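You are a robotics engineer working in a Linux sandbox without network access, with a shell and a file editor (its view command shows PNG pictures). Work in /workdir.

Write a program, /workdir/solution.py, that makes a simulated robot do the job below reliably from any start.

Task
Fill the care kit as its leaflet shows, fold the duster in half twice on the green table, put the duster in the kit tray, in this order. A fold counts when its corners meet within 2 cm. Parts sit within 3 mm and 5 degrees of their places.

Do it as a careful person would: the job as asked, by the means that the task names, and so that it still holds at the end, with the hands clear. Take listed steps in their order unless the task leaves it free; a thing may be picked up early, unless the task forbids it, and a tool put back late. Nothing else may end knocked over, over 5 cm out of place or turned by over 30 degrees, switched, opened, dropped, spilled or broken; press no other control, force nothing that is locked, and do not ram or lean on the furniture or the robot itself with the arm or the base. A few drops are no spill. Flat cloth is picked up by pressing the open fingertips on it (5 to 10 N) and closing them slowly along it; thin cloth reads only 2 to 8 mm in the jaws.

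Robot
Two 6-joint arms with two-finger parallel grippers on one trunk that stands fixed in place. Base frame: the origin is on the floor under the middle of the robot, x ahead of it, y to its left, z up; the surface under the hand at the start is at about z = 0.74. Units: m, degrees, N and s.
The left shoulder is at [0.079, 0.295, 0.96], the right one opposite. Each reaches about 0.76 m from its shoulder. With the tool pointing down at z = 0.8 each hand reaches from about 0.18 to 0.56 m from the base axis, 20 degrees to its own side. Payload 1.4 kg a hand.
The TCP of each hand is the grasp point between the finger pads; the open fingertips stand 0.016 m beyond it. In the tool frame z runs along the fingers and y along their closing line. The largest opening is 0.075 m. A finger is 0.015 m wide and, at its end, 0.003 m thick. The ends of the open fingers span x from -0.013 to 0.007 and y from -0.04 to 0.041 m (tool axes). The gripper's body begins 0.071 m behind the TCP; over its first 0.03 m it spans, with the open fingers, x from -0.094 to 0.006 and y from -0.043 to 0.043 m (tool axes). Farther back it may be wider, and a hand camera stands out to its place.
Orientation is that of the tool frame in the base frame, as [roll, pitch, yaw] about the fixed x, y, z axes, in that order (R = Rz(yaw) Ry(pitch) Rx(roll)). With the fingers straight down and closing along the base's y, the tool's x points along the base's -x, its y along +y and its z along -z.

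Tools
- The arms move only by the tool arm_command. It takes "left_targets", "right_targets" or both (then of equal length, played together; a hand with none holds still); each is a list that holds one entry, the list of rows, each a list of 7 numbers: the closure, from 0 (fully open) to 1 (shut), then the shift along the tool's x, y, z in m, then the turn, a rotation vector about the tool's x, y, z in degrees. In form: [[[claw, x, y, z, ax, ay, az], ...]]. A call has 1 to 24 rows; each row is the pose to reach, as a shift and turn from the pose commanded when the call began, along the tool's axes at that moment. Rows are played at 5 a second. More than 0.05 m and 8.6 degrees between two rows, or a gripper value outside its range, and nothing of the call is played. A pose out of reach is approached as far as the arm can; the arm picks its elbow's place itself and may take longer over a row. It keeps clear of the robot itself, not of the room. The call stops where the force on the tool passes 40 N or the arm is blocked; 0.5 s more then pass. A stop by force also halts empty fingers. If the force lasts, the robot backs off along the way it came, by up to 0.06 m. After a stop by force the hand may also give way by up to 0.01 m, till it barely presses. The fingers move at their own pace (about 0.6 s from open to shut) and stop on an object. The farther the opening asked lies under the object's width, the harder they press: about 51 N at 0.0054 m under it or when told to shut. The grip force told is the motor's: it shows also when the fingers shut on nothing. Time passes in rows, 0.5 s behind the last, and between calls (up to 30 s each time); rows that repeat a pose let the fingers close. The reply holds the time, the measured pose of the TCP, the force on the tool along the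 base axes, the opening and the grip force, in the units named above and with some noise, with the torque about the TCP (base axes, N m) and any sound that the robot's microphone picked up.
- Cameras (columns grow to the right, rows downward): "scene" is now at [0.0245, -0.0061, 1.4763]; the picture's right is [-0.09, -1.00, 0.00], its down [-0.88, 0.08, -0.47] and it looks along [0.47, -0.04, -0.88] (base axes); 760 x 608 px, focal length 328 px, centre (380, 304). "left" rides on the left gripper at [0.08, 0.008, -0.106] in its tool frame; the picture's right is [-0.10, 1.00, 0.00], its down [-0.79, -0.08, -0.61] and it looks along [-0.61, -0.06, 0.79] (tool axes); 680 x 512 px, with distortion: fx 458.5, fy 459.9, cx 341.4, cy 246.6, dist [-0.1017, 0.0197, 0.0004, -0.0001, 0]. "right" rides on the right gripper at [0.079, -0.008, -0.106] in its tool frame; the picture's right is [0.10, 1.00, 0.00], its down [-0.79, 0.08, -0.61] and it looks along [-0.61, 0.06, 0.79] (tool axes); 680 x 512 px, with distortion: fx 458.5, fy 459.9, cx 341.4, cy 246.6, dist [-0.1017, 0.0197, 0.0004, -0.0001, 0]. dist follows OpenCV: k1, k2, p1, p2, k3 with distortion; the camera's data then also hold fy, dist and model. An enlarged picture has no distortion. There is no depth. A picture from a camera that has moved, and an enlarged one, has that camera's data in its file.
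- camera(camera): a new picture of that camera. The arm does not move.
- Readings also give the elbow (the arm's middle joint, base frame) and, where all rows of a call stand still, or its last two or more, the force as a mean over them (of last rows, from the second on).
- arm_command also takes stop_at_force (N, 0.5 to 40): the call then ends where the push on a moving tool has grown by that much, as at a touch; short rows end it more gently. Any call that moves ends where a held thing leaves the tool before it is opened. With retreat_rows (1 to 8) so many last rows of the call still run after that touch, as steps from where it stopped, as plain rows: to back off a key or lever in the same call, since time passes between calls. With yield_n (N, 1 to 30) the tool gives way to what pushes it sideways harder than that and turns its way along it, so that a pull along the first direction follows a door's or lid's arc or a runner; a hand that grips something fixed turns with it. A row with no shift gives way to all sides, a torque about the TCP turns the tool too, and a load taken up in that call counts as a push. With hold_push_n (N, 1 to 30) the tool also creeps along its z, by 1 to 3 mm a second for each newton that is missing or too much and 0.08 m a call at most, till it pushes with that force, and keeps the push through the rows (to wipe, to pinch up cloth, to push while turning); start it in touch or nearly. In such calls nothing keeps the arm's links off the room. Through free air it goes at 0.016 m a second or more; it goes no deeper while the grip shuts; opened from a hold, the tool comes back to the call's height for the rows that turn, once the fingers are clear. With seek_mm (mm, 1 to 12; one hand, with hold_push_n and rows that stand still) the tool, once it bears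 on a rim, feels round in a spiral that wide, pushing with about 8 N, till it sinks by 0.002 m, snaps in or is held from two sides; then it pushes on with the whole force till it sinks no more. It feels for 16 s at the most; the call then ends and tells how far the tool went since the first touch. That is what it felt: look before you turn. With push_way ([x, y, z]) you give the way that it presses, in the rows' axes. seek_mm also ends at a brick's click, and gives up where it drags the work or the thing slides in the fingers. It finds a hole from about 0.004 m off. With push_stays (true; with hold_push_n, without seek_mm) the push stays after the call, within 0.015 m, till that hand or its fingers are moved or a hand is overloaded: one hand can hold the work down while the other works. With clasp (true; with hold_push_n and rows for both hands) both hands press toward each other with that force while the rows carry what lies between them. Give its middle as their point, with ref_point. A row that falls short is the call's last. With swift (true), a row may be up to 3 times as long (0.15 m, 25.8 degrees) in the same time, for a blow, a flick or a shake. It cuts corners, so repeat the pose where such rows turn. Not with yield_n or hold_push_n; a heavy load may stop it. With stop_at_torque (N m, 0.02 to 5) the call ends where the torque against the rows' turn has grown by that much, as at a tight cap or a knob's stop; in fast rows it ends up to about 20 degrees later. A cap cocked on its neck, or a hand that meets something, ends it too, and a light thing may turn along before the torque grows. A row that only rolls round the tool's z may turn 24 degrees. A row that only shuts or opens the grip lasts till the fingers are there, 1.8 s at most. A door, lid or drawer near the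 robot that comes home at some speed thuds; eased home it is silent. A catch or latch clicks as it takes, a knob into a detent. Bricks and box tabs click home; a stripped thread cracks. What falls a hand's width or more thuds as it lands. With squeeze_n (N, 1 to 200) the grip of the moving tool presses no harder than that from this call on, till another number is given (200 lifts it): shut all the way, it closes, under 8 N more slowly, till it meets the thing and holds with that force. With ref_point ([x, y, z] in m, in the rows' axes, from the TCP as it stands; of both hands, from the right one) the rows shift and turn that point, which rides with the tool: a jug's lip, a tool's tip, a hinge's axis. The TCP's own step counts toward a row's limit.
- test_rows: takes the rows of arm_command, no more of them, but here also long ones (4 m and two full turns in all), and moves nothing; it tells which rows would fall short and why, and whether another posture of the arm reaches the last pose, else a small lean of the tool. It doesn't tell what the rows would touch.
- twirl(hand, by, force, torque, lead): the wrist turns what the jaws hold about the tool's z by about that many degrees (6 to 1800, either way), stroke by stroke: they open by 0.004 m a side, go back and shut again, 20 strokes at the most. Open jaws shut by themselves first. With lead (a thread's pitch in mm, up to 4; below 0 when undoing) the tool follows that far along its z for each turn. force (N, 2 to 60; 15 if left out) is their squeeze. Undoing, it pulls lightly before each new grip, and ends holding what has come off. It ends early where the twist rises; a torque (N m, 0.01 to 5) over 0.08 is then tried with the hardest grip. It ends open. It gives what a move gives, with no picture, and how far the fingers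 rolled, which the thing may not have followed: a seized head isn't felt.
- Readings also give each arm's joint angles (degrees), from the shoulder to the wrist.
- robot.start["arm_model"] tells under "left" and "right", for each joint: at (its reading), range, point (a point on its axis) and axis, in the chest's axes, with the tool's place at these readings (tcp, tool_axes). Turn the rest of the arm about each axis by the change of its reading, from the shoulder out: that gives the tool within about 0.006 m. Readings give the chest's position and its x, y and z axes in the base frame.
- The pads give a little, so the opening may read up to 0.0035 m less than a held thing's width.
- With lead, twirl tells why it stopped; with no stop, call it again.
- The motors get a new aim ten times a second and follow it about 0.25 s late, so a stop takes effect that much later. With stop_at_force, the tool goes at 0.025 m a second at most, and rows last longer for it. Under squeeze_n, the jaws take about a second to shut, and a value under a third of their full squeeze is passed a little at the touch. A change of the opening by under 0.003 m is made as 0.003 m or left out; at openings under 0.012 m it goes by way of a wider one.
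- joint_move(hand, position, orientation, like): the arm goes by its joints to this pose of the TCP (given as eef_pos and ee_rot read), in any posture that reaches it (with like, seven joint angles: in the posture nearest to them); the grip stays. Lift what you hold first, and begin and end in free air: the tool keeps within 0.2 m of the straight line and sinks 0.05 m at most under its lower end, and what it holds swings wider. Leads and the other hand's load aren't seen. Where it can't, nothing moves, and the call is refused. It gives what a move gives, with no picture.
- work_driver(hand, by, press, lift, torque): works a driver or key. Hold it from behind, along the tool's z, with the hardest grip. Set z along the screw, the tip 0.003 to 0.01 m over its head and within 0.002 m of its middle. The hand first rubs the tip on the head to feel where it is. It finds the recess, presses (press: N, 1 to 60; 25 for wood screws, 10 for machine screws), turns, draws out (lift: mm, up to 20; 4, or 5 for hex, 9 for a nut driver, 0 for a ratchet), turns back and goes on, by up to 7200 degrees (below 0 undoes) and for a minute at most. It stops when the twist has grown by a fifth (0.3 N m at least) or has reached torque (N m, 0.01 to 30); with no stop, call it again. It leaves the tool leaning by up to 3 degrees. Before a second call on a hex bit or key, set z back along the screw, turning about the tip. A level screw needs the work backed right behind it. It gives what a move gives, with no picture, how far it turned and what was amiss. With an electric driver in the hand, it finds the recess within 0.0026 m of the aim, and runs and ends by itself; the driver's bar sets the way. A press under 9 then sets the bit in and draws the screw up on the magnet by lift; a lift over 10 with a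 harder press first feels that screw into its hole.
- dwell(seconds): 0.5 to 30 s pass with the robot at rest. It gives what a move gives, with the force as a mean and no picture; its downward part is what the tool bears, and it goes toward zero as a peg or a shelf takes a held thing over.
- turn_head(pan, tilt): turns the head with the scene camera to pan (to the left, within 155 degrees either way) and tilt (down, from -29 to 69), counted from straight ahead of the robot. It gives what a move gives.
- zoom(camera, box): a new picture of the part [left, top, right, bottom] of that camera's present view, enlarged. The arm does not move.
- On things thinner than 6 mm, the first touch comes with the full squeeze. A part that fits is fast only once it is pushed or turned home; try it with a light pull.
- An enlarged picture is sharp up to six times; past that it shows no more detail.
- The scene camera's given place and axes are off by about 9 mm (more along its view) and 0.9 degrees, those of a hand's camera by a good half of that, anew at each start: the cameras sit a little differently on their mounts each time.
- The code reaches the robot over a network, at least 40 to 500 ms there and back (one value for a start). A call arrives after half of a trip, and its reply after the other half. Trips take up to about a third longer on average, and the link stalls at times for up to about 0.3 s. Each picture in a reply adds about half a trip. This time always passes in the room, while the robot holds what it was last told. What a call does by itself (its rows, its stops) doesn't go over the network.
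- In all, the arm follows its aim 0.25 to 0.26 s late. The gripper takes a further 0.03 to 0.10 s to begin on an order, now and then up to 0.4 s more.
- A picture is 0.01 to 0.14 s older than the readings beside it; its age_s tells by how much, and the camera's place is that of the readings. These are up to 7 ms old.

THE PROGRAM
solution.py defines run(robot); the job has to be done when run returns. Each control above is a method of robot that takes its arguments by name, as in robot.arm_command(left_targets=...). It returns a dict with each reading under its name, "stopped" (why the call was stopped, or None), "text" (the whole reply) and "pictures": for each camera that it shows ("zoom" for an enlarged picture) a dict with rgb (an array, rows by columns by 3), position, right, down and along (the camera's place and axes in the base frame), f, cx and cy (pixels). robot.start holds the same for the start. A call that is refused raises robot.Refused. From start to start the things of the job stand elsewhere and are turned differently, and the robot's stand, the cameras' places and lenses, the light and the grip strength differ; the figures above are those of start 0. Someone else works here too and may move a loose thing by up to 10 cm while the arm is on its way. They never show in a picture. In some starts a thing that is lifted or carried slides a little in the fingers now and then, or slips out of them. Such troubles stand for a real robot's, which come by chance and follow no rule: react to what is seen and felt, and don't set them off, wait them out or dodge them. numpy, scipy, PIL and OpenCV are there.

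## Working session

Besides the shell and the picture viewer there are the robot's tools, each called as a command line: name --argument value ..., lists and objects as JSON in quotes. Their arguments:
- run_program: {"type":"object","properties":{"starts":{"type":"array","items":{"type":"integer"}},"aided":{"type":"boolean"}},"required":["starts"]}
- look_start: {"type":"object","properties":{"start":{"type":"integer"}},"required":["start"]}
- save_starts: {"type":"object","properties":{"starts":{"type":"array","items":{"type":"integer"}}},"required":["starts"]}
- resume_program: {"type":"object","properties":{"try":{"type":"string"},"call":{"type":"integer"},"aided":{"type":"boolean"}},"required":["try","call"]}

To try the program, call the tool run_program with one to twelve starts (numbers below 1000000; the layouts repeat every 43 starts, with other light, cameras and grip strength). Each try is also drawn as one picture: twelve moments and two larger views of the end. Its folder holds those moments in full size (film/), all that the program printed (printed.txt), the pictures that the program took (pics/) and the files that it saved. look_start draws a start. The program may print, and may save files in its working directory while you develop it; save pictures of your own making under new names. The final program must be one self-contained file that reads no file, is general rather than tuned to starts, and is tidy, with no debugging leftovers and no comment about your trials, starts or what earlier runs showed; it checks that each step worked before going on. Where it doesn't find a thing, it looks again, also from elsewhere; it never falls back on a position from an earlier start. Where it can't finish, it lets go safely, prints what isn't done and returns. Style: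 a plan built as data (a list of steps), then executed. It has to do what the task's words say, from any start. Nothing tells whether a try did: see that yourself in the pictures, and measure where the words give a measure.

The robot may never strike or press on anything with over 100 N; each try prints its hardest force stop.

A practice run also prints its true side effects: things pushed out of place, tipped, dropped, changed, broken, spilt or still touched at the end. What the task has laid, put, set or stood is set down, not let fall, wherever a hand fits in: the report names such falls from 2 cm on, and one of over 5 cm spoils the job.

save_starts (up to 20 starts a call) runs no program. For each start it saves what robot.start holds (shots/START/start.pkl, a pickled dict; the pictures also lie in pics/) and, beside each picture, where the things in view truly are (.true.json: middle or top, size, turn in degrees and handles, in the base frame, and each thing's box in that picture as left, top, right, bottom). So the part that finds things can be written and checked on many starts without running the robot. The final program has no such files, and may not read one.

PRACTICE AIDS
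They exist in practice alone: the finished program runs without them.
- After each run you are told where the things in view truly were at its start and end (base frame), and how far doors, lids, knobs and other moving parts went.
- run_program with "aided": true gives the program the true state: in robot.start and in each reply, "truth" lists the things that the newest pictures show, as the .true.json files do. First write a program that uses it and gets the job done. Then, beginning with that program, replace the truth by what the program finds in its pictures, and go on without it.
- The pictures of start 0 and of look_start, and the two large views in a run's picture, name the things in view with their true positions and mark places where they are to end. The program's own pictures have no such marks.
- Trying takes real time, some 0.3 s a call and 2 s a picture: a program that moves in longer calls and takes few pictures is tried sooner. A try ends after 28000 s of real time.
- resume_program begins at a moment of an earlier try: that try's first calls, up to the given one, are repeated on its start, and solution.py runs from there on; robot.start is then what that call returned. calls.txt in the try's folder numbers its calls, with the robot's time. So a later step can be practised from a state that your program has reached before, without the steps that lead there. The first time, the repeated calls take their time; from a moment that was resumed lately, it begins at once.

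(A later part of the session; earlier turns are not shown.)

```bash
cd /workdir && cat dev/ya.py dev/yb.py dev/yd.py
```

```text
import os
TIP=np.array([.005,0,.016]); XX=np.array([1.,0,0]); Y=np.array([0,1.,0])
def dirv(b): return about_z(b)[:,0]
def spread(C): return mm(max(norm(p-q) for p in C for q in C))
def ready(robot):
    s=layout(robot); path=f'/workdir/dev/cal/{s}.pkl'
    if os.path.exists(path):
        c=restore(robot,path); c.left.opening=c.right.opening=WIDEST; c.park(c.left); c.park(c.right); c.call('turn_head',pan=0,tilt=HEAD_TILT)
        c.rim=(np.array([[*LAY[s][:2],.74]]),None)
    else:
        c=setup(robot); dump(c,path[:-4])
    c.x0=c.table[0]-.308; return c,s
def pairs(tag,C): print(' ',tag,'SPREAD',spread(C),'far T-B',mm(C[2]-C[1])[:2],'held T-B',mm(C[3]-C[0])[:2],'held-far',mm((C[0]+C[3]-C[1]-C[2])/2)[:2])
CAM=box_points((.068,-.028,-.137),(.108,.028,-.097),.02); BODY=box_points((-.094,-.066,-.101),(.006,.066,-.071),.02); WR=box_points((-.075,-.035,-.2),(-.01,.035,-.1),.03)
def room(a,p):
    pts=p.outward(np.vstack([CAM,BODY,WR])); return min(a.leeway(p),np.maximum(pts[:,0]-.165,pts[:,2]-.84).min()+.002,pts[:,2].min()-.735)
def facing(c,m,u,half,lean,tilt,spare=.012):
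    """u points left; tilt>0: tips point outward."""
    best=None
    for t in sorted(np.arange(tilt-48,tilt+49,3.),key=lambda t:abs(t-tilt)):
        if abs(t)>45: continue
        T=turned(-u*np.radians(t)); P={a:placing(TIP,m+u*half*a.side,T@attitude(bearing(-u*a.side),lean)) for a in c.arms}
        r=min(room(a,p) for a,p in P.items())
        if best is None or r>best[0]: best=r,t,P
        if r>spare: break
    c.info.append((round(best[1]),round(best[0]*1e3))); return best[2]
def level(c,m,u,half,lean):
    P={}
    for a in c.arms:
        opts=[(l,t,placing(TIP,m+u*half*a.side,attitude(bearing(-u*a.side)+t*a.side,l))) for _,l,t in sorted((l-lean+1.3*abs(t),l,t) for l in range(lean,35,3) for t in range(-20,36,5))]
        l,t,P[a]=next((o for o in opts if room(a,o[2])>.012),None) or max(opts,key=lambda o:room(a,o[2])); c.info.append(('L',l,t))
    return P
def follow(c,W,**k): return c.move({a:[P[a] for P in W] for a in W[0]},limp=True,**k)
def down(c,arms): return np.mean([a.reading.axes.T@-UP for a in arms],0).tolist()
def gather(c,poses,w,force,out=0.,u=Y,step=0.,inward=XX):
    """step: how much higher the finger on the `inward` side stands."""
    arms=list(poses); c.grip(arms,w); tip=lambda x:np.arcsin(step/max(x,.02)); ax=np.cross(inward,UP)
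    poses={a:p.turned_about(p.outward(TIP),turned(ax*tip(w))).shifted(UP*step/2) for a,p in poses.items()}
    for a,p in poses.items(): c.travel(a,p.shifted(-p.axes[:,2]*.04),height=.84)
    low={a:p.shifted(UP*.007) for a,p in poses.items()}
    c.move({a:[p] for a,p in low.items()},step=.01); c.settle(low)
    n=min(14,int(w/.0032)); ws=[w]*8+list(np.linspace(w,0,n+1)[1:])+[0]*2
    c.play({a:[(a.reading.turned_about(a.reading.outward(TIP),turned(ax*(tip(x)-tip(w)))).shifted(u*a.side*out*min(1,i/8)),x) for i,x in enumerate(ws)] for a in arms},limp=True,hold_push_n=force,push_way=down(c,arms))
    print(' shut',[mm(a.pose.outward(TIP)-p.outward(TIP)) for a,p in poses.items()],[a.width for a in arms],c.stopped and c.stopped[:60]); return {a:a.pose.outward(TIP) for a in arms}
def note(c,tag): open('tags.txt','a').write(f"{tag} {c.robot.pics}\n")
def peek(c,a,tag,box=(170,90,510,345)): c.from_hand(a,box); note(c,tag)
def clear(c,arms):
    if len(arms)>1:
        d=unit(flat(c.left.pose.at-c.right.pose.at))
        c.move({a:[a.drawn_in(a.pose.shifted(UP*.03+d*a.side*.03+[0,.05*a.side,0]))] for a in arms})
    for a in sorted(arms,key=lambda a:a.pose.at[0]): c.park(a)
def let_go(c,arms,way,w=.022):
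    c.grip(arms,w,4,limp=True)
    c.move({a:[a.drawn_in(a.pose.shifted(-a.pose.axes[:,2]*d+way*e)) for d,e in((.012,.003),(.05,.006))] for a in arms},step=.008,limp=True)
def fold1(c,inset=.025,lean=16,pull=.004,drag=.04,tilt=30,z=.008):
    c.survey_duster(); K=duster_corners(c.rim); C=cloth(c,'start'); c.info=[]
    u=unit(flat(K[0]+K[3]-K[1]-K[2])); M=at_height(K.mean(0),TABLE_Z); half=norm(K[0]+K[3]-K[1]-K[2])/4-inset
    end=np.array([np.clip(.35,c.x0+.05,c.x0+.13),max(0,c.table[1]+.045),TABLE_Z+z]); top=end+XX*(.17+drag)+UP*(.175-z)
    P=level(c,M,u,half,lean); gather(c,P,.037,6); half+=pull; assert min(a.width for a in c.arms)>.001
    W=[{a:p.shifted(UP*.03) for a,p in P.items()},facing(c,(M+UP*.175)*.7+top*.3,u,half,lean,0),facing(c,top,Y,half,lean,12)]; follow(c,W,step=.02)
    W=[facing(c,m,Y,half,lean,t) for m,t in (((top+end+XX*.02)/2-UP*drag*.2,tilt*.6),(end+XX*.02+UP*.006,tilt),(end,tilt))]; follow(c,W,step=.012)
    print(' plan',c.info); let_go(c,c.arms,-XX); clear(c,c.arms)
    C=cloth(c,'fold1',end+XX*.08); print('GAPS',mm(C[3]-C[0])[:2],mm(C[2]-C[1])[:2])
def rect(c):
    c.survey_duster(); K=duster_corners(c.rim)
    if norm(K[0]-K[1])<norm(K[1]-K[2]): K=np.roll(K,1,0)
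    return at_height(K.mean(0),TABLE_Z),unit(flat(K[1]+K[2]-K[0]-K[3])),K
def spin(c,offset=-15,r=.10,force=3,stretch=.002,rows=22,gy=.0):
    M,u,K=rect(c); u=u*np.sign(-u[1]); h=bearing(u); G=np.array([np.clip(.43,c.x0+.18,c.x0+.225),max(0.,c.table[1]+gy),TABLE_Z])
    def at(k): return {a:M+(G-M)*[min(1,1.5*k),np.clip(2*k-1,0,1),0]-a.side*dirv(h*(1-k)+offset)*(r+stretch*k) for a in c.arms}
    def path(k):
        P={}
        for a,p in at(k).items():
            head=.45*a.heading_to(p)-.55*90*a.side
            P[a]=next((q for q in (placing(TIP,p,attitude(head-(head-a.heading_to(p))*max(0,l-34)/14,l)) for l in range(22,45)) if a.reaches(q,.015)),placing(TIP,p,attitude(a.heading_to(p),44)))
        return P
    P=path(0); c.grip(c.arms,0)
    print(' spinplan',[[(round(a.leeway(p)*1e3),round(np.degrees(np.arccos(-p.axes[2,2])))) for a,p in path(k).items()] for k in(0,.5,1)])
    for a,p in P.items(): c.travel(a,p.shifted(UP*.03),height=.84)
    c.move({a:[p.shifted(UP*.006)] for a,p in P.items()},step=.01); pw=down(c,c.arms)
    c.grip(list(P),0,7,hold_push_n=force,push_way=pw); dz={a:(a.pose.outward(TIP)-P[a].outward(TIP))[2] for a in P}
    W=[path(k) for k in np.linspace(0,1,rows+1)[1:]]; W+=W[-1:]*2
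    c.play({a:[(a.aim(w[a].shifted(UP*dz[a])),0) for w in W] for a in P},limp=True,hold_push_n=force,push_way=pw)
    print(' spun',c.stopped,mm(list(dz.values())),[mm(a.pose.outward(TIP)-W[-1][a].outward(TIP)) for a in P])
    c.move({a:[a.pose.shifted(UP*.04)] for a in P},step=.01); clear(c,list(P))
    C=cloth(c,'turned',G); print('GAPS',mm(C[3]-C[0])[:2],mm(C[2]-C[1])[:2],'angle',round(bearing(C[1]+C[2]-C[0]-C[3])),'len',mm(norm(C[1]-C[0]))); return C
def near_end(c):
    c.survey_duster(); K=duster_corners(c.rim); K=K[np.argsort(K[:,0])]; near=K[:2][np.argsort(K[:2,1])]; far=K[2:][np.argsort(K[2:,1])]
    n=unit(flat(far.mean(0)-near.mean(0))); return at_height(near[0],TABLE_Z),at_height(near[1],TABLE_Z),n,np.cross(UP,n)
def flip(c,C,a0=-.002,w=.039,force=12,ia=.013,ic=.022,lean=28,pull=.003,tilt=-25,grip=.042,zl=.012,zs=.014,wo=.05,static=1,out=.004,side=.005,step=.0015):
    R,Lf=c.right,c.left; Cl,O,n,u=near_end(c); d=a0+w/2; c.info=[]
    ats={R:Cl+n*(d-.002)+u*ic,Lf:O+n*(d-.003)-u*ia}; M=(ats[R]+ats[Lf])/2; half=norm(ats[R]-ats[Lf])/2; v=unit(ats[Lf]-ats[R])
    got=gather(c,level(c,M,v,half,lean),w,force,out,u,step,n); half+=pull; peek(c,Lf,'jaws')
    D=cloth(c,'pinched',M+n*.1,.22); print(' gath',mm((D-C)@n)); M=at_height((got[R]+got[Lf])/2,TABLE_Z); assert min(a.width for a in c.arms)>.001
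    F=max(c.x0+.195,.43); B=np.array([F-.178,M[1],TABLE_Z+.17])
    follow(c,[facing(c,M+UP*.025,u,half,lean,5),facing(c,(M+B)/2+UP*.01,u,half,lean,15),facing(c,B,Y,half,lean,15)],step=.015)
    D=cloth(c,'dragged',B+[.18,0,-.17],.18); pairs('dragged',D)
    far=at_height(D[[1,2]].mean(0),TABLE_Z); n=unit(flat(far-B)-Y*(half+side)); u=np.cross(UP,n); E=far-u*(half+side)-n*grip; mid=E-n*.03; print(' F',mm(F),mm(far[:2]),'dir',round(bearing(n)))
    P=lambda x,z,t:facing(c,E+n*x+UP*z,u,half,lean,t)
    Q=P(0,zl,tilt); t=c.info[-1][0]; follow(c,[P(-.12,.135,5),P(-.075,.075,tilt*.7),P(-.04,.03,tilt),P(-.015,zl+.004,tilt),Q],step=.012); c.settle(Q,.002,1)
    D=cloth(c,'laid',mid,.14); pairs('laid',D); print(' far moved',mm(D[[1,2]].mean(0)-far)[:2]); peek(c,Lf,'h1')
    cl=n*np.cos(np.radians(t))+UP*np.sin(np.radians(t)); sh=-cl*wo/2*static+UP*(abs(cl[2])*wo/2*(1-abs(static)))
    c.play({a:[(a.aim(p.shifted(sh*k)),wo*k) for k in (.15,.3,.5,.75,1,1,1)] for a,p in Q.items()},limp=True); pairs('open',cloth(c,'open',mid,.14)); peek(c,Lf,'h2')
    x=sh@n-wo/2*cl@n
    def low(x,t):
        P(x+wo/2,zs,t); t=c.info.pop()[0]; return P(x+wo/2*np.cos(np.radians(t)),zs+wo/2*abs(np.sin(np.radians(t))),t)
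    follow(c,[low(x+.004,0),low(.01,10),low(.04,15)],step=.008); peek(c,Lf,'h3')
    c.move({a:[a.drawn_in(a.pose.shifted(UP*.04))] for a in c.arms},step=.02,limp=True); print(' plan',c.info)
    clear(c,c.arms); C=cloth(c,'fold2',mid,.14); pairs('END',C); print(' far moved',mm(C[[1,2]].mean(0)-far)[:2]); return C
def ends(rim,M,u,band=.022):
    d=rim[0]-M; near=abs(d@np.cross(UP,u))<band; t=d@u
    return t[near&(t<0)].max(),t[near&(t>0)].min()
def stow(c,C,w=.05,force=10,frac=.55,a0=-.008,tilt=30,step=.005):
    R=c.right; c.survey_duster(); K=duster_corners(c.rim); mid=at_height(K.mean(0),TABLE_Z); e=unit(flat(K[2]-K[1])); u=np.cross(UP,e)
    E=at_height(K[1]+(K[2]-K[1])*frac,TABLE_Z); t0,t1=ends(c.rim,E+u*.08,u); E=E+u*(.08+t0)
    def pose(p,h,t=0):
        Q=[placing(TIP,p,turned(dirv(h)*np.radians(t))@attitude(h,l)) for l in range(0,45,3)]; return next((q for q in Q if R.reaches(q,.015)),Q[-1])
    h=bearing(e); got=gather(c,{R:pose(E+u*(a0+w/2),h)},w,force,step=step,inward=u)[R]; D=cloth(c,'gripped',mid,.14); print(' moved',mm((D-C)@u)); peek(c,R,'edge')
    tray=np.array([c.table[0]-.146,c.table[1]-.266,.745]); L=.13; end=tray+[(frac-.5)*.16,-.065,.010]; H=.766+.175; top=at_height(end+Y*(L+.025),H)
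    W=[pose(at_height(got+u*.01,.78),h),pose(at_height(got+u*.06,.85),h),pose(at_height(got+u*.09,H),h),pose(top,0)]
    V=[pose(at_height(top,.745+L+.015),0,5),pose(at_height(end+Y*(L*.5+.012),.745+L*.5),0,tilt*.6),pose(end+Y*.015+UP*.006,0,tilt),pose(end,0,tilt)]
    print(' room',[round(R.leeway(p)*1e3) for p in W+V]); c.move({R:W},step=.012,limp=True); c.call('dwell',seconds=.5); D=cloth(c,'hang',tray+Y*.08+UP*.1,.18); print(' hang',mm(D-D.mean(0)))
    c.move({R:V},step=.008,limp=True); pairs('put',cloth(c,'put',tray,.16))
    let_go(c,[R],-Y,.03); c.park(R); C=cloth(c,'final',tray,.16); pairs('TRAY',C)
CLAMP=np.array([-.003,0,.016])
def edge_axes(d,theta,cam):
    z=d*np.sin(np.radians(theta))-UP*np.cos(np.radians(theta)); x=np.cross(UP,d); x=x*np.sign(x@cam); return np.stack([x,np.cross(z,x),z],1)
def iron(c,m,n,u,half,lean=28,force=3,wo=.075,static=1.,rows=14):
    P=level(c,m,u,half,lean); c.grip(c.arms,0)
    c.move({a:[a.pose.raised_to(.775),p.shifted(UP*.035),p.shifted(UP*.011)] for a,p in P.items()},step=.012); c.settle({a:p.shifted(UP*.011) for a,p in P.items()},.002,1)
    ws=[0]*7+list(np.linspace(0,wo,rows+1)[1:])+[wo]*2
    c.play({a:[(a.reading.shifted(n*x/2*static),x) for x in ws] for a in c.arms},limp=True,hold_push_n=force,push_way=down(c,c.arms))
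    print(' ironed',[mm(a.pose.outward(TIP)-p.outward(TIP)) for a,p in P.items()],c.stopped); peek(c,c.left,'ir',(100,40,580,400))
    c.move({a:[a.drawn_in(a.pose.shifted(UP*.04))] for a in c.arms},step=.01,limp=True)
def gather(c,poses,w,force,out=0.,u=Y,step={},inward=XX):
    arms=list(poses); c.grip(arms,w); tip=lambda a,x:np.arcsin(step.get(a,0)/max(x,.02)); ax=np.cross(inward,UP)
    poses={a:p.turned_about(p.outward(TIP),turned(ax*tip(a,w))).shifted(UP*step.get(a,0)/2) for a,p in poses.items()}
    for a,p in poses.items(): c.travel(a,p.shifted(-p.axes[:,2]*.04),height=.84)
    low={a:p.shifted(UP*.007) for a,p in poses.items()}
    c.move({a:[p] for a,p in low.items()},step=.01); c.settle(low)
    n=min(14,int(w/.0032)); ws=[w]*8+list(np.linspace(w,0,n+1)[1:])+[0]*2
    c.play({a:[(a.reading.turned_about(a.reading.outward(TIP),turned(ax*(tip(a,x)-tip(a,w)))).shifted(u*a.side*out*min(1,i/8)),x) for i,x in enumerate(ws)] for a in arms},limp=True,hold_push_n=force,push_way=down(c,arms))
    print(' shut',[mm(a.pose.outward(TIP)-p.outward(TIP)) for a,p in poses.items()],[a.width for a in arms],c.stopped and c.stopped[:60]); return {a:a.pose.outward(TIP) for a in arms}
def pin(c,a,at,lean=32,force=3,far=False):
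    c.grip([a],0); Q=next((q for q in (placing(TIP,at,attitude(-90*a.side+t*a.side,lean)) for t in range(0,60,10)) if a.reaches(q,.012)))
    if far: c.travel(a,Q.shifted(UP*.03),height=.84)
    c.move({a:[Q.shifted(UP*.03),Q.shifted(UP*.011)]},step=.012,limp=True); c.grip([a],0,7,hold_push_n=force,push_way=down(c,[a]),limp=True)
def lift(c,a,by): c.move({a:[a.drawn_in(a.pose.shifted(np.array(by)))]},step=.01,limp=True)
def flip(c,C,a0=-.004,w=.041,force=12,ia=.013,ic=.022,lean=28,pull=0,tilt=-25,grip=.036,zl=.012,out=.008,side=.016,wo=.03,fwd=.008,st=.0005,back=.025,wide=.004,**I):
    R,Lf=c.right,c.left; Cl,O,n,u=near_end(c); d=a0+w/2; c.info=[]
    ats={R:Cl+n*(d-.002)+u*ic,Lf:O+n*(d-.003)-u*ia}; M=(ats[R]+ats[Lf])/2; half=norm(ats[R]-ats[Lf])/2; v=unit(ats[Lf]-ats[R])
    got=gather(c,level(c,M,v,half,lean),w,force,out,u,{Lf:st},n); half=norm(got[R]-got[Lf])/2+pull; peek(c,Lf,'jaws')
    D=cloth(c,'pinched',M+n*.1,.22); print(' gath',mm((D-C)@n),'half',mm(half),'corner-tip',mm((D[[0,3]]-got[Lf])@u)); M=at_height((got[R]+got[Lf])/2,TABLE_Z); assert .001<min(a.width for a in c.arms)<.01
    F=max(c.x0+.2,.46); B=np.array([F-.178,M[1],TABLE_Z+.17])
    follow(c,[facing(c,M+UP*.025,u,half,lean,5),facing(c,(M+B)/2+UP*.01,u,half,lean,15),facing(c,B,Y,half,lean,15)],step=.015)
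    D=cloth(c,'dragged',B+[.18,0,-.17],.18); pairs('dragged',D)
    far=at_height(D[[1,2]].mean(0),TABLE_Z); n=unit(flat(far-B)-Y*(half+side)); u=np.cross(UP,n); E=far-u*(half+side)-n*grip; mid=E-n*.03; print(' F',mm(F),mm(far[:2]),'dir',round(bearing(n)))
    P=lambda x,z,t:facing(c,E+n*x+UP*z,u,half,lean,t)
    def st(tag): D=cloth(c,'_'+tag,mid,.14); pairs(tag,D); print('      far moved',mm(D[[1,2]].mean(0)-far)[:2],'z',mm(D[[0,3],2]-.74))
    Q=P(0,zl,tilt); follow(c,[P(-.12,.135,5),P(-.075,.075,tilt*.7),P(-.04,.03,tilt),P(-.015,zl+.004,tilt),Q],step=.012); c.settle(Q,.002,1)
    st('laid'); c.grip(c.arms,wo,6,limp=True); c.move({a:[a.drawn_in(a.pose.shifted(UP*.035+n*fwd))] for a in c.arms},step=.008,limp=True); st('open')
    iron(c,E-n*back,n,u,half+wide,**I); print(' plan',c.info); clear(c,c.arms); st('END'); return cloth(c,'fold2',mid,.14)
def stow(c,C,theta=45,w=.05,reach=.028,gap=0.,extra=.015,frac=.5,tl=40,need=.12):
    R,Lf=c.right,c.left
    def edge():
        c.survey_duster(); K=duster_corners(c.rim); mid=at_height(K.mean(0),TABLE_Z); e=unit(flat(K[2]+K[3]-K[1]-K[0])); u=np.cross(UP,e)
        E=mid+e*(frac-.5)*.16; t0,t1=ends(c.rim,E,u); return mid,e,u,E+u*t0
    mid,e,u,E=edge(); more=c.table[1]-.148+need-E[1]
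    if more>.005:
        pin(c,Lf,E+u*.125,30,far=True); n=int(more/.005)+1
        c.play({Lf:[(Lf.reading.shifted(Y*(more+.004)*min(1,k/n)),0) for k in range(1,n+3)]},limp=True,hold_push_n=3,push_way=down(c,[Lf])); lift(c,Lf,UP*.04); c.park(Lf)
        D=cloth(c,'slid',mid+Y*more,.14); pairs('slid',D); print('  by',mm(more),mm((D-C).mean(0))[:2]); C=D; mid,e,u,E=edge()
    pin(c,Lf,E+u*.115,35,far=True)
    c.grip([R],w); th=np.radians(theta); A=edge_axes(u,theta,-XX)
    P=placing(CLAMP,at_height(E+u*(reach+w/2*np.cos(th)),TABLE_Z+gap+(w/2+.0035)*np.sin(th)),A); out=P.shifted(-u*(reach+.012))
    c.travel(R,out.shifted(UP*.035),height=.84); c.move({R:[out.shifted(UP*.003)]},step=.02); c.settle({R:out},tries=2)
    c.move({R:[P,P]},step=.006); print(' in',mm(R.pose.at-P.at),c.stopped and c.stopped[:40],round(room(R,out)*1e3),'wall',mm(E[1]-c.table[1]+.148)); peek(c,R,'s1',(130,60,550,376))
    G=placing(CLAMP,at_height(E+u*(reach+.002),TABLE_Z+.006),A); c.play({R:[(R.aim(P.toward(G,k)),w*(1-k)) for k in np.linspace(0,1,9)[1:]]+[(R.aim(G),0)]*2},limp=True)
    lift(c,Lf,UP*.04+Y*.02); c.park(Lf)
    D=cloth(c,'scooped',mid,.14); print(' w',R.width,'moved',mm((D-C).mean(0))[:2]); pairs('scooped',D); peek(c,R,'s2',(130,60,550,376))
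    tray=np.array([c.table[0]-.146,c.table[1]-.266,.745]); here=G.outward(CLAMP); L=.16-reach; end=tray+[(frac-.5)*.16,-.078+reach,.008]; H=.766+L+.025
    def pose(p,t):
        Q=[placing(CLAMP,p,turned(Y*np.radians(-l))@edge_axes(Y,k,-XX)) for _,k,l in sorted((k-t+2*l,k,l) for k in range(int(t),61,4) for l in range(0,31,5))]
        return next((q for q in Q if R.reaches(q,.012)),Q[0])
    top=at_height(end+Y*(L+extra),H)
    W=[pose(at_height(here+Y*.012,.785),40),pose(at_height(here+Y*.035,.84),25),pose(at_height(here+Y*.04,H),10),pose(top,10)]
    V=[pose(at_height(top,.745+L+.004),10),pose(at_height(end+Y*(L*.5+.012),.745+L*.5),25),pose(end+Y*.015+UP*.006,tl-2),pose(end,tl)]
    print(' room',[(round(room(R,p)*1e3),round(np.degrees(np.arcsin(p.axes[1,2]))),round(np.degrees(np.arcsin(p.axes[0,2])))) for p in W+V]); c.move({R:W},step=.012,limp=True); c.call('dwell',seconds=.5); D=cloth(c,'hang',tray+Y*.08+UP*.1,.18); print('  air',mm(D-D.mean(0)))
    c.move({R:V},step=.008,limp=True); pairs('put',cloth(c,'put',tray,.16))
    cl=R.pose.axes[:,1]*np.sign(R.pose.axes[2,1]); P=R.pose.shifted(cl*.03*.35)
    c.play({R:[(R.aim(R.pose.toward(P,k)),.03*k) for k in(.33,.66,1,1)]},limp=True)
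    c.move({R:[P.shifted(-Y*d+UP*e) for d,e in((.018,.003),(.036,.016),(.045,.05))]},step=.006,limp=True)
    c.park(R); C=cloth(c,'final',tray,.16); pairs('TRAY',C); print(' at',mm(C.mean(0)-tray))
def floor(c,P,m=.004):
    x,y=(P[:,:2]-[c.table[0]-.105,c.table[1]-.266]).T; z=np.full(len(P),.74)
    inside=(abs(x)<.158+m)&(abs(y)<.118+m); z[inside]=.766
    z[(abs(x+.041)<.111-m)&(abs(y)<.112-m)]=.745; z[(x>.078)&inside]=.825; z[P[:,0]<.165+m]=.84; return z
def clearance(c,a,p,w):
    F=p.outward(np.vstack([finger_points(w,s) for s in(-1,1)])); B=p.outward(np.vstack([CAM,BODY,WR]))
    return min((F[:,2]-floor(c,F)).min()+.008,(B[:,2]-floor(c,B,.012)).min()-.004,a.leeway(p)-.01)
def hand(a,at,u,lean,tilt): return placing(TIP,at,turned(-u*np.radians(tilt))@attitude(bearing(-u*a.side),lean))
def pair(c,m,u,half,leans,tilt,w=0.,quiet=False,lower=0.):
    """Poses as near as possible to these leans and tilt. lower: the place is that of the lower finger, jaws this far open."""
    P={}; info=[]; n=np.cross(u,UP)
    for a,lean in zip(c.arms,leans):
        best=None
        for _,l,t in sorted((abs(t-tilt)+1.5*(l-lean),l,t) for l in range(lean,lean+21,5) for t in range(0,61,5)):
            p=hand(a,m+u*half*a.side,u,l,t).shifted((n*np.cos(np.radians(t))+UP*np.sin(np.radians(t)))*(lower/2+.0035*(lower>0))); r=clearance(c,a,p,max(w,lower))
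            if best is None or r>best[0]: best=r,l,t,p
            if r>0: break
        P[a]=best[3]; info+=[best[1],best[2]]+([round(best[0]*1e3)] if best[0]<0 else [])
    if not quiet: c.info.append(tuple(info))
    c.fits=len(info)==4; return P
def state(c,tag,at,w=.15):
    D=cloth(c,'_'+tag,at,w); E=D-D[1]; print(' ',tag,'SPREAD',spread(D),'vs B1: T2',mm(E[2])[:2],'T3',mm(E[3]),'B0',mm(E[0])); return D
def flip(c,C,a0=-.004,w=.041,force=12,ia=.013,ic=.022,lean=28,pull=0,tilt=-25,grip=.036,zl=.012,out=.008,side=.016,wo=.03,fwd=.008,st=.0005):
    R,Lf=c.right,c.left; Cl,O,n,u=near_end(c); d=a0+w/2; c.info=[]
    ats={R:Cl+n*(d-.002)+u*ic,Lf:O+n*(d-.003)-u*ia}; M=(ats[R]+ats[Lf])/2; half=norm(ats[R]-ats[Lf])/2; v=unit(ats[Lf]-ats[R])
    got=gather(c,level(c,M,v,half,lean),w,force,out,u,{Lf:st},n); half=norm(got[R]-got[Lf])/2+pull; peek(c,Lf,'jaws')
    D=cloth(c,'_pinched',M+n*.1,.22); print(' gath',mm((D-C)@n),'half',mm(half)); M=at_height((got[R]+got[Lf])/2,TABLE_Z); assert .001<min(a.width for a in c.arms)<.01
    F=max(c.x0+.215,.48); B=np.array([F-.178,M[1],TABLE_Z+.17])
    follow(c,[facing(c,M+UP*.025,u,half,lean,5),facing(c,(M+B)/2+UP*.01,u,half,lean,15),facing(c,B,Y,half,lean,15)],step=.015)
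    D=cloth(c,'_dragged',B+[.18,0,-.17],.18)
    far=at_height(D[[1,2]].mean(0),TABLE_Z); n=unit(flat(far-B)-Y*(half+side)); u=np.cross(UP,n); E=far-u*(half+side)-n*grip; mid=E-n*.03
    P=lambda x,z,t:facing(c,E+n*x+UP*z,u,half,lean,t)
    Q=P(0,zl,tilt); follow(c,[P(-.12,.135,5),P(-.075,.075,tilt*.7),P(-.04,.03,tilt),P(-.015,zl+.004,tilt),Q],step=.012); c.settle(Q,.002,1)
    state(c,'flipped',mid); c.grip(c.arms,wo,6,limp=True); c.move({a:[a.drawn_in(a.pose.shifted(UP*.035+n*fwd))] for a in c.arms},step=.008,limp=True)
    clear(c,c.arms); return state(c,'rough',mid)
def shut_on(c,arms,Q,G,w):
    c.play({a:[(a.aim(Q[a].toward(G[a],k)),w*(1-k)) for k in np.linspace(0,1,8)[1:]]+[(a.aim(G[a]),0)]*2 for a in arms},limp=True)
def scoop(c,C,reach=.028,w=.05,tilt=50,pinned=True,leans=(30,22),ir=.026,il=.022,gap=.0015):
    R,Lf=c.right,c.left; c.survey_duster(); K=duster_corners(c.rim); u=unit(flat(K[0]-K[1])); n=np.cross(u,UP); M=at_height(K.mean(0),TABLE_Z); c.info=[]
    t0,t1=ends(c.rim,M-n*.045,u,.015); a,b=t0+ir,t1-il; half=(b-a)/2; M=M+u*(a+b)/2
    e=[ends(c.rim,M+u*half*s,n,.012)[0] for s in(1,-1)]; E=M+n*np.mean(e); print(' crease',mm(e),'half',mm(half),'far-crease',mm((C[1]-E)@n),'dir',round(bearing(n)))
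    Q=pair(c,E+n*reach+UP*gap,u,half,leans,tilt,lower=w); G=pair(c,E+n*(reach+.002)+UP*.005,u,half,leans,c.info[-1][1]); O={a:p.shifted(-n*(reach+.014)) for a,p in Q.items()}
    def enter(arms):
        c.grip(arms,w,limp=True)
        for a in arms: c.travel(a,O[a].shifted(UP*.04),height=.84)
        c.move({a:[O[a].shifted(UP*.003)] for a in arms},step=.02,limp=True); c.settle({a:O[a] for a in arms},tries=2)
        c.move({a:[Q[a],Q[a]] for a in arms},step=.006,limp=True); print(' in',[mm(a.pose.at-Q[a].at) for a in arms],c.stopped and c.stopped[:50])
        for a in arms: peek(c,a,'in'+a.name[0],(130,60,550,376))
        shut_on(c,arms,Q,G,w)
    if pinned:
        pin(c,Lf,E+n*.105+u*.01,30,far=True); enter([R]); lift(c,Lf,UP*.04+Y*.03); D=state(c,'half',M); print('   moved',mm((D-C)[1])[:2]); enter([Lf])
    else: enter(c.arms)
    D=state(c,'held',M); print('   moved',mm((D-C)[1])[:2],[a.width for a in c.arms],c.info); peek(c,Lf,'heldl',(130,60,550,376))
    return E+n*reach,u,half,leans
def hang_lay(c,M,u,half,leans,end,v,drag=.03,H=.152,tilt=45,tag='a',over=0.,shake=0):
    c.info=[]; n=np.cross(u,UP); k=np.cross(v,UP); top=at_height(end+k*(H-.02+drag),end[2]-.008+H); half+=.002
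    P=lambda m,u,t:pair(c,m,u,half,leans,t)
    W=[P(at_height(M+n*.01,.775),u,40),P(at_height(M+n*.05,.83),u,25),P(at_height(M+n*.09,.74+H+over),u,10)]+[P(top+UP*over,v,10)]*(over>0)+[P(top,v,10)]; follow(c,W,step=.015)
    if shake:
        for _ in range(2): c.play({a:[(a.aim(p.shifted(k*d)),0) for d in(.03,-.03,.03,-.03,0,0,0,0)] for a,p in W[-1].items()},limp=True,swift=True)
    D=cloth(c,'_hang'+tag,top-UP*.08,.2); print('  hang z',mm(D[:,2]-top[2]),'x',mm((D-top)@k)); peek(c,c.left,'hang'+tag,(130,60,550,376))
    follow(c,[P((top+end+k*.02)/2-UP*drag*.2,v,tilt*.6),P(end+k*.02+UP*.006,v,tilt-5),P(end,v,tilt)],step=.012); print('  plan',c.info); state(c,'laid'+tag,end+k*.06)
    Q={a:a.pose for a in c.arms}; w=.036; O={a:p.shifted(p.axes[:,1]*np.sign(p.axes[2,1])*w*.42) for a,p in Q.items()}
    c.play({a:[(a.aim(Q[a].toward(O[a],s)),w*s) for s in(.25,.5,.75,1,1)] for a in Q},limp=True); state(c,'open'+tag,end+k*.06); return Q,O,w
def to_tray(c,M,u,half,leans,H=.152,drag=.015):
    centre=np.array([c.table[0]-.146,c.table[1]-.266,.745])
    for dy,rho in sorted(((dy,rho) for dy in np.arange(.01,.12,.01) for rho in(0,12)),key=lambda o:o[0]+o[1]*.001):
        v=dirv(90+rho); k=np.cross(v,UP); z=.008 if dy<.035 else .03; end=centre+[-.012,dy,z]-k*.05; top=at_height(end+k*(H-.02+drag),.745+H+.028)
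        if all((pair(c,m,v,half,leans,t,quiet=True),c.fits)[1] for m,t in((top,10),(top-UP*.028,10),(end,45))): break
    print(' tray dy',mm(dy),'rho',rho)
    Q,O,w=hang_lay(c,M,u,half,leans,end,v,drag,H-(z-.008),tag='t',over=.028)
    c.move({a:[a.drawn_in(p.shifted(-p.axes[:,2]*d+UP*e)) for d,e in((.02,0),(.045,0),(.06,.03))] for a,p in O.items()},step=.008,limp=True)
    clear(c,c.arms); D=state(c,'TRAY',centre,.17); print('  at',mm(D[1]-centre))
```

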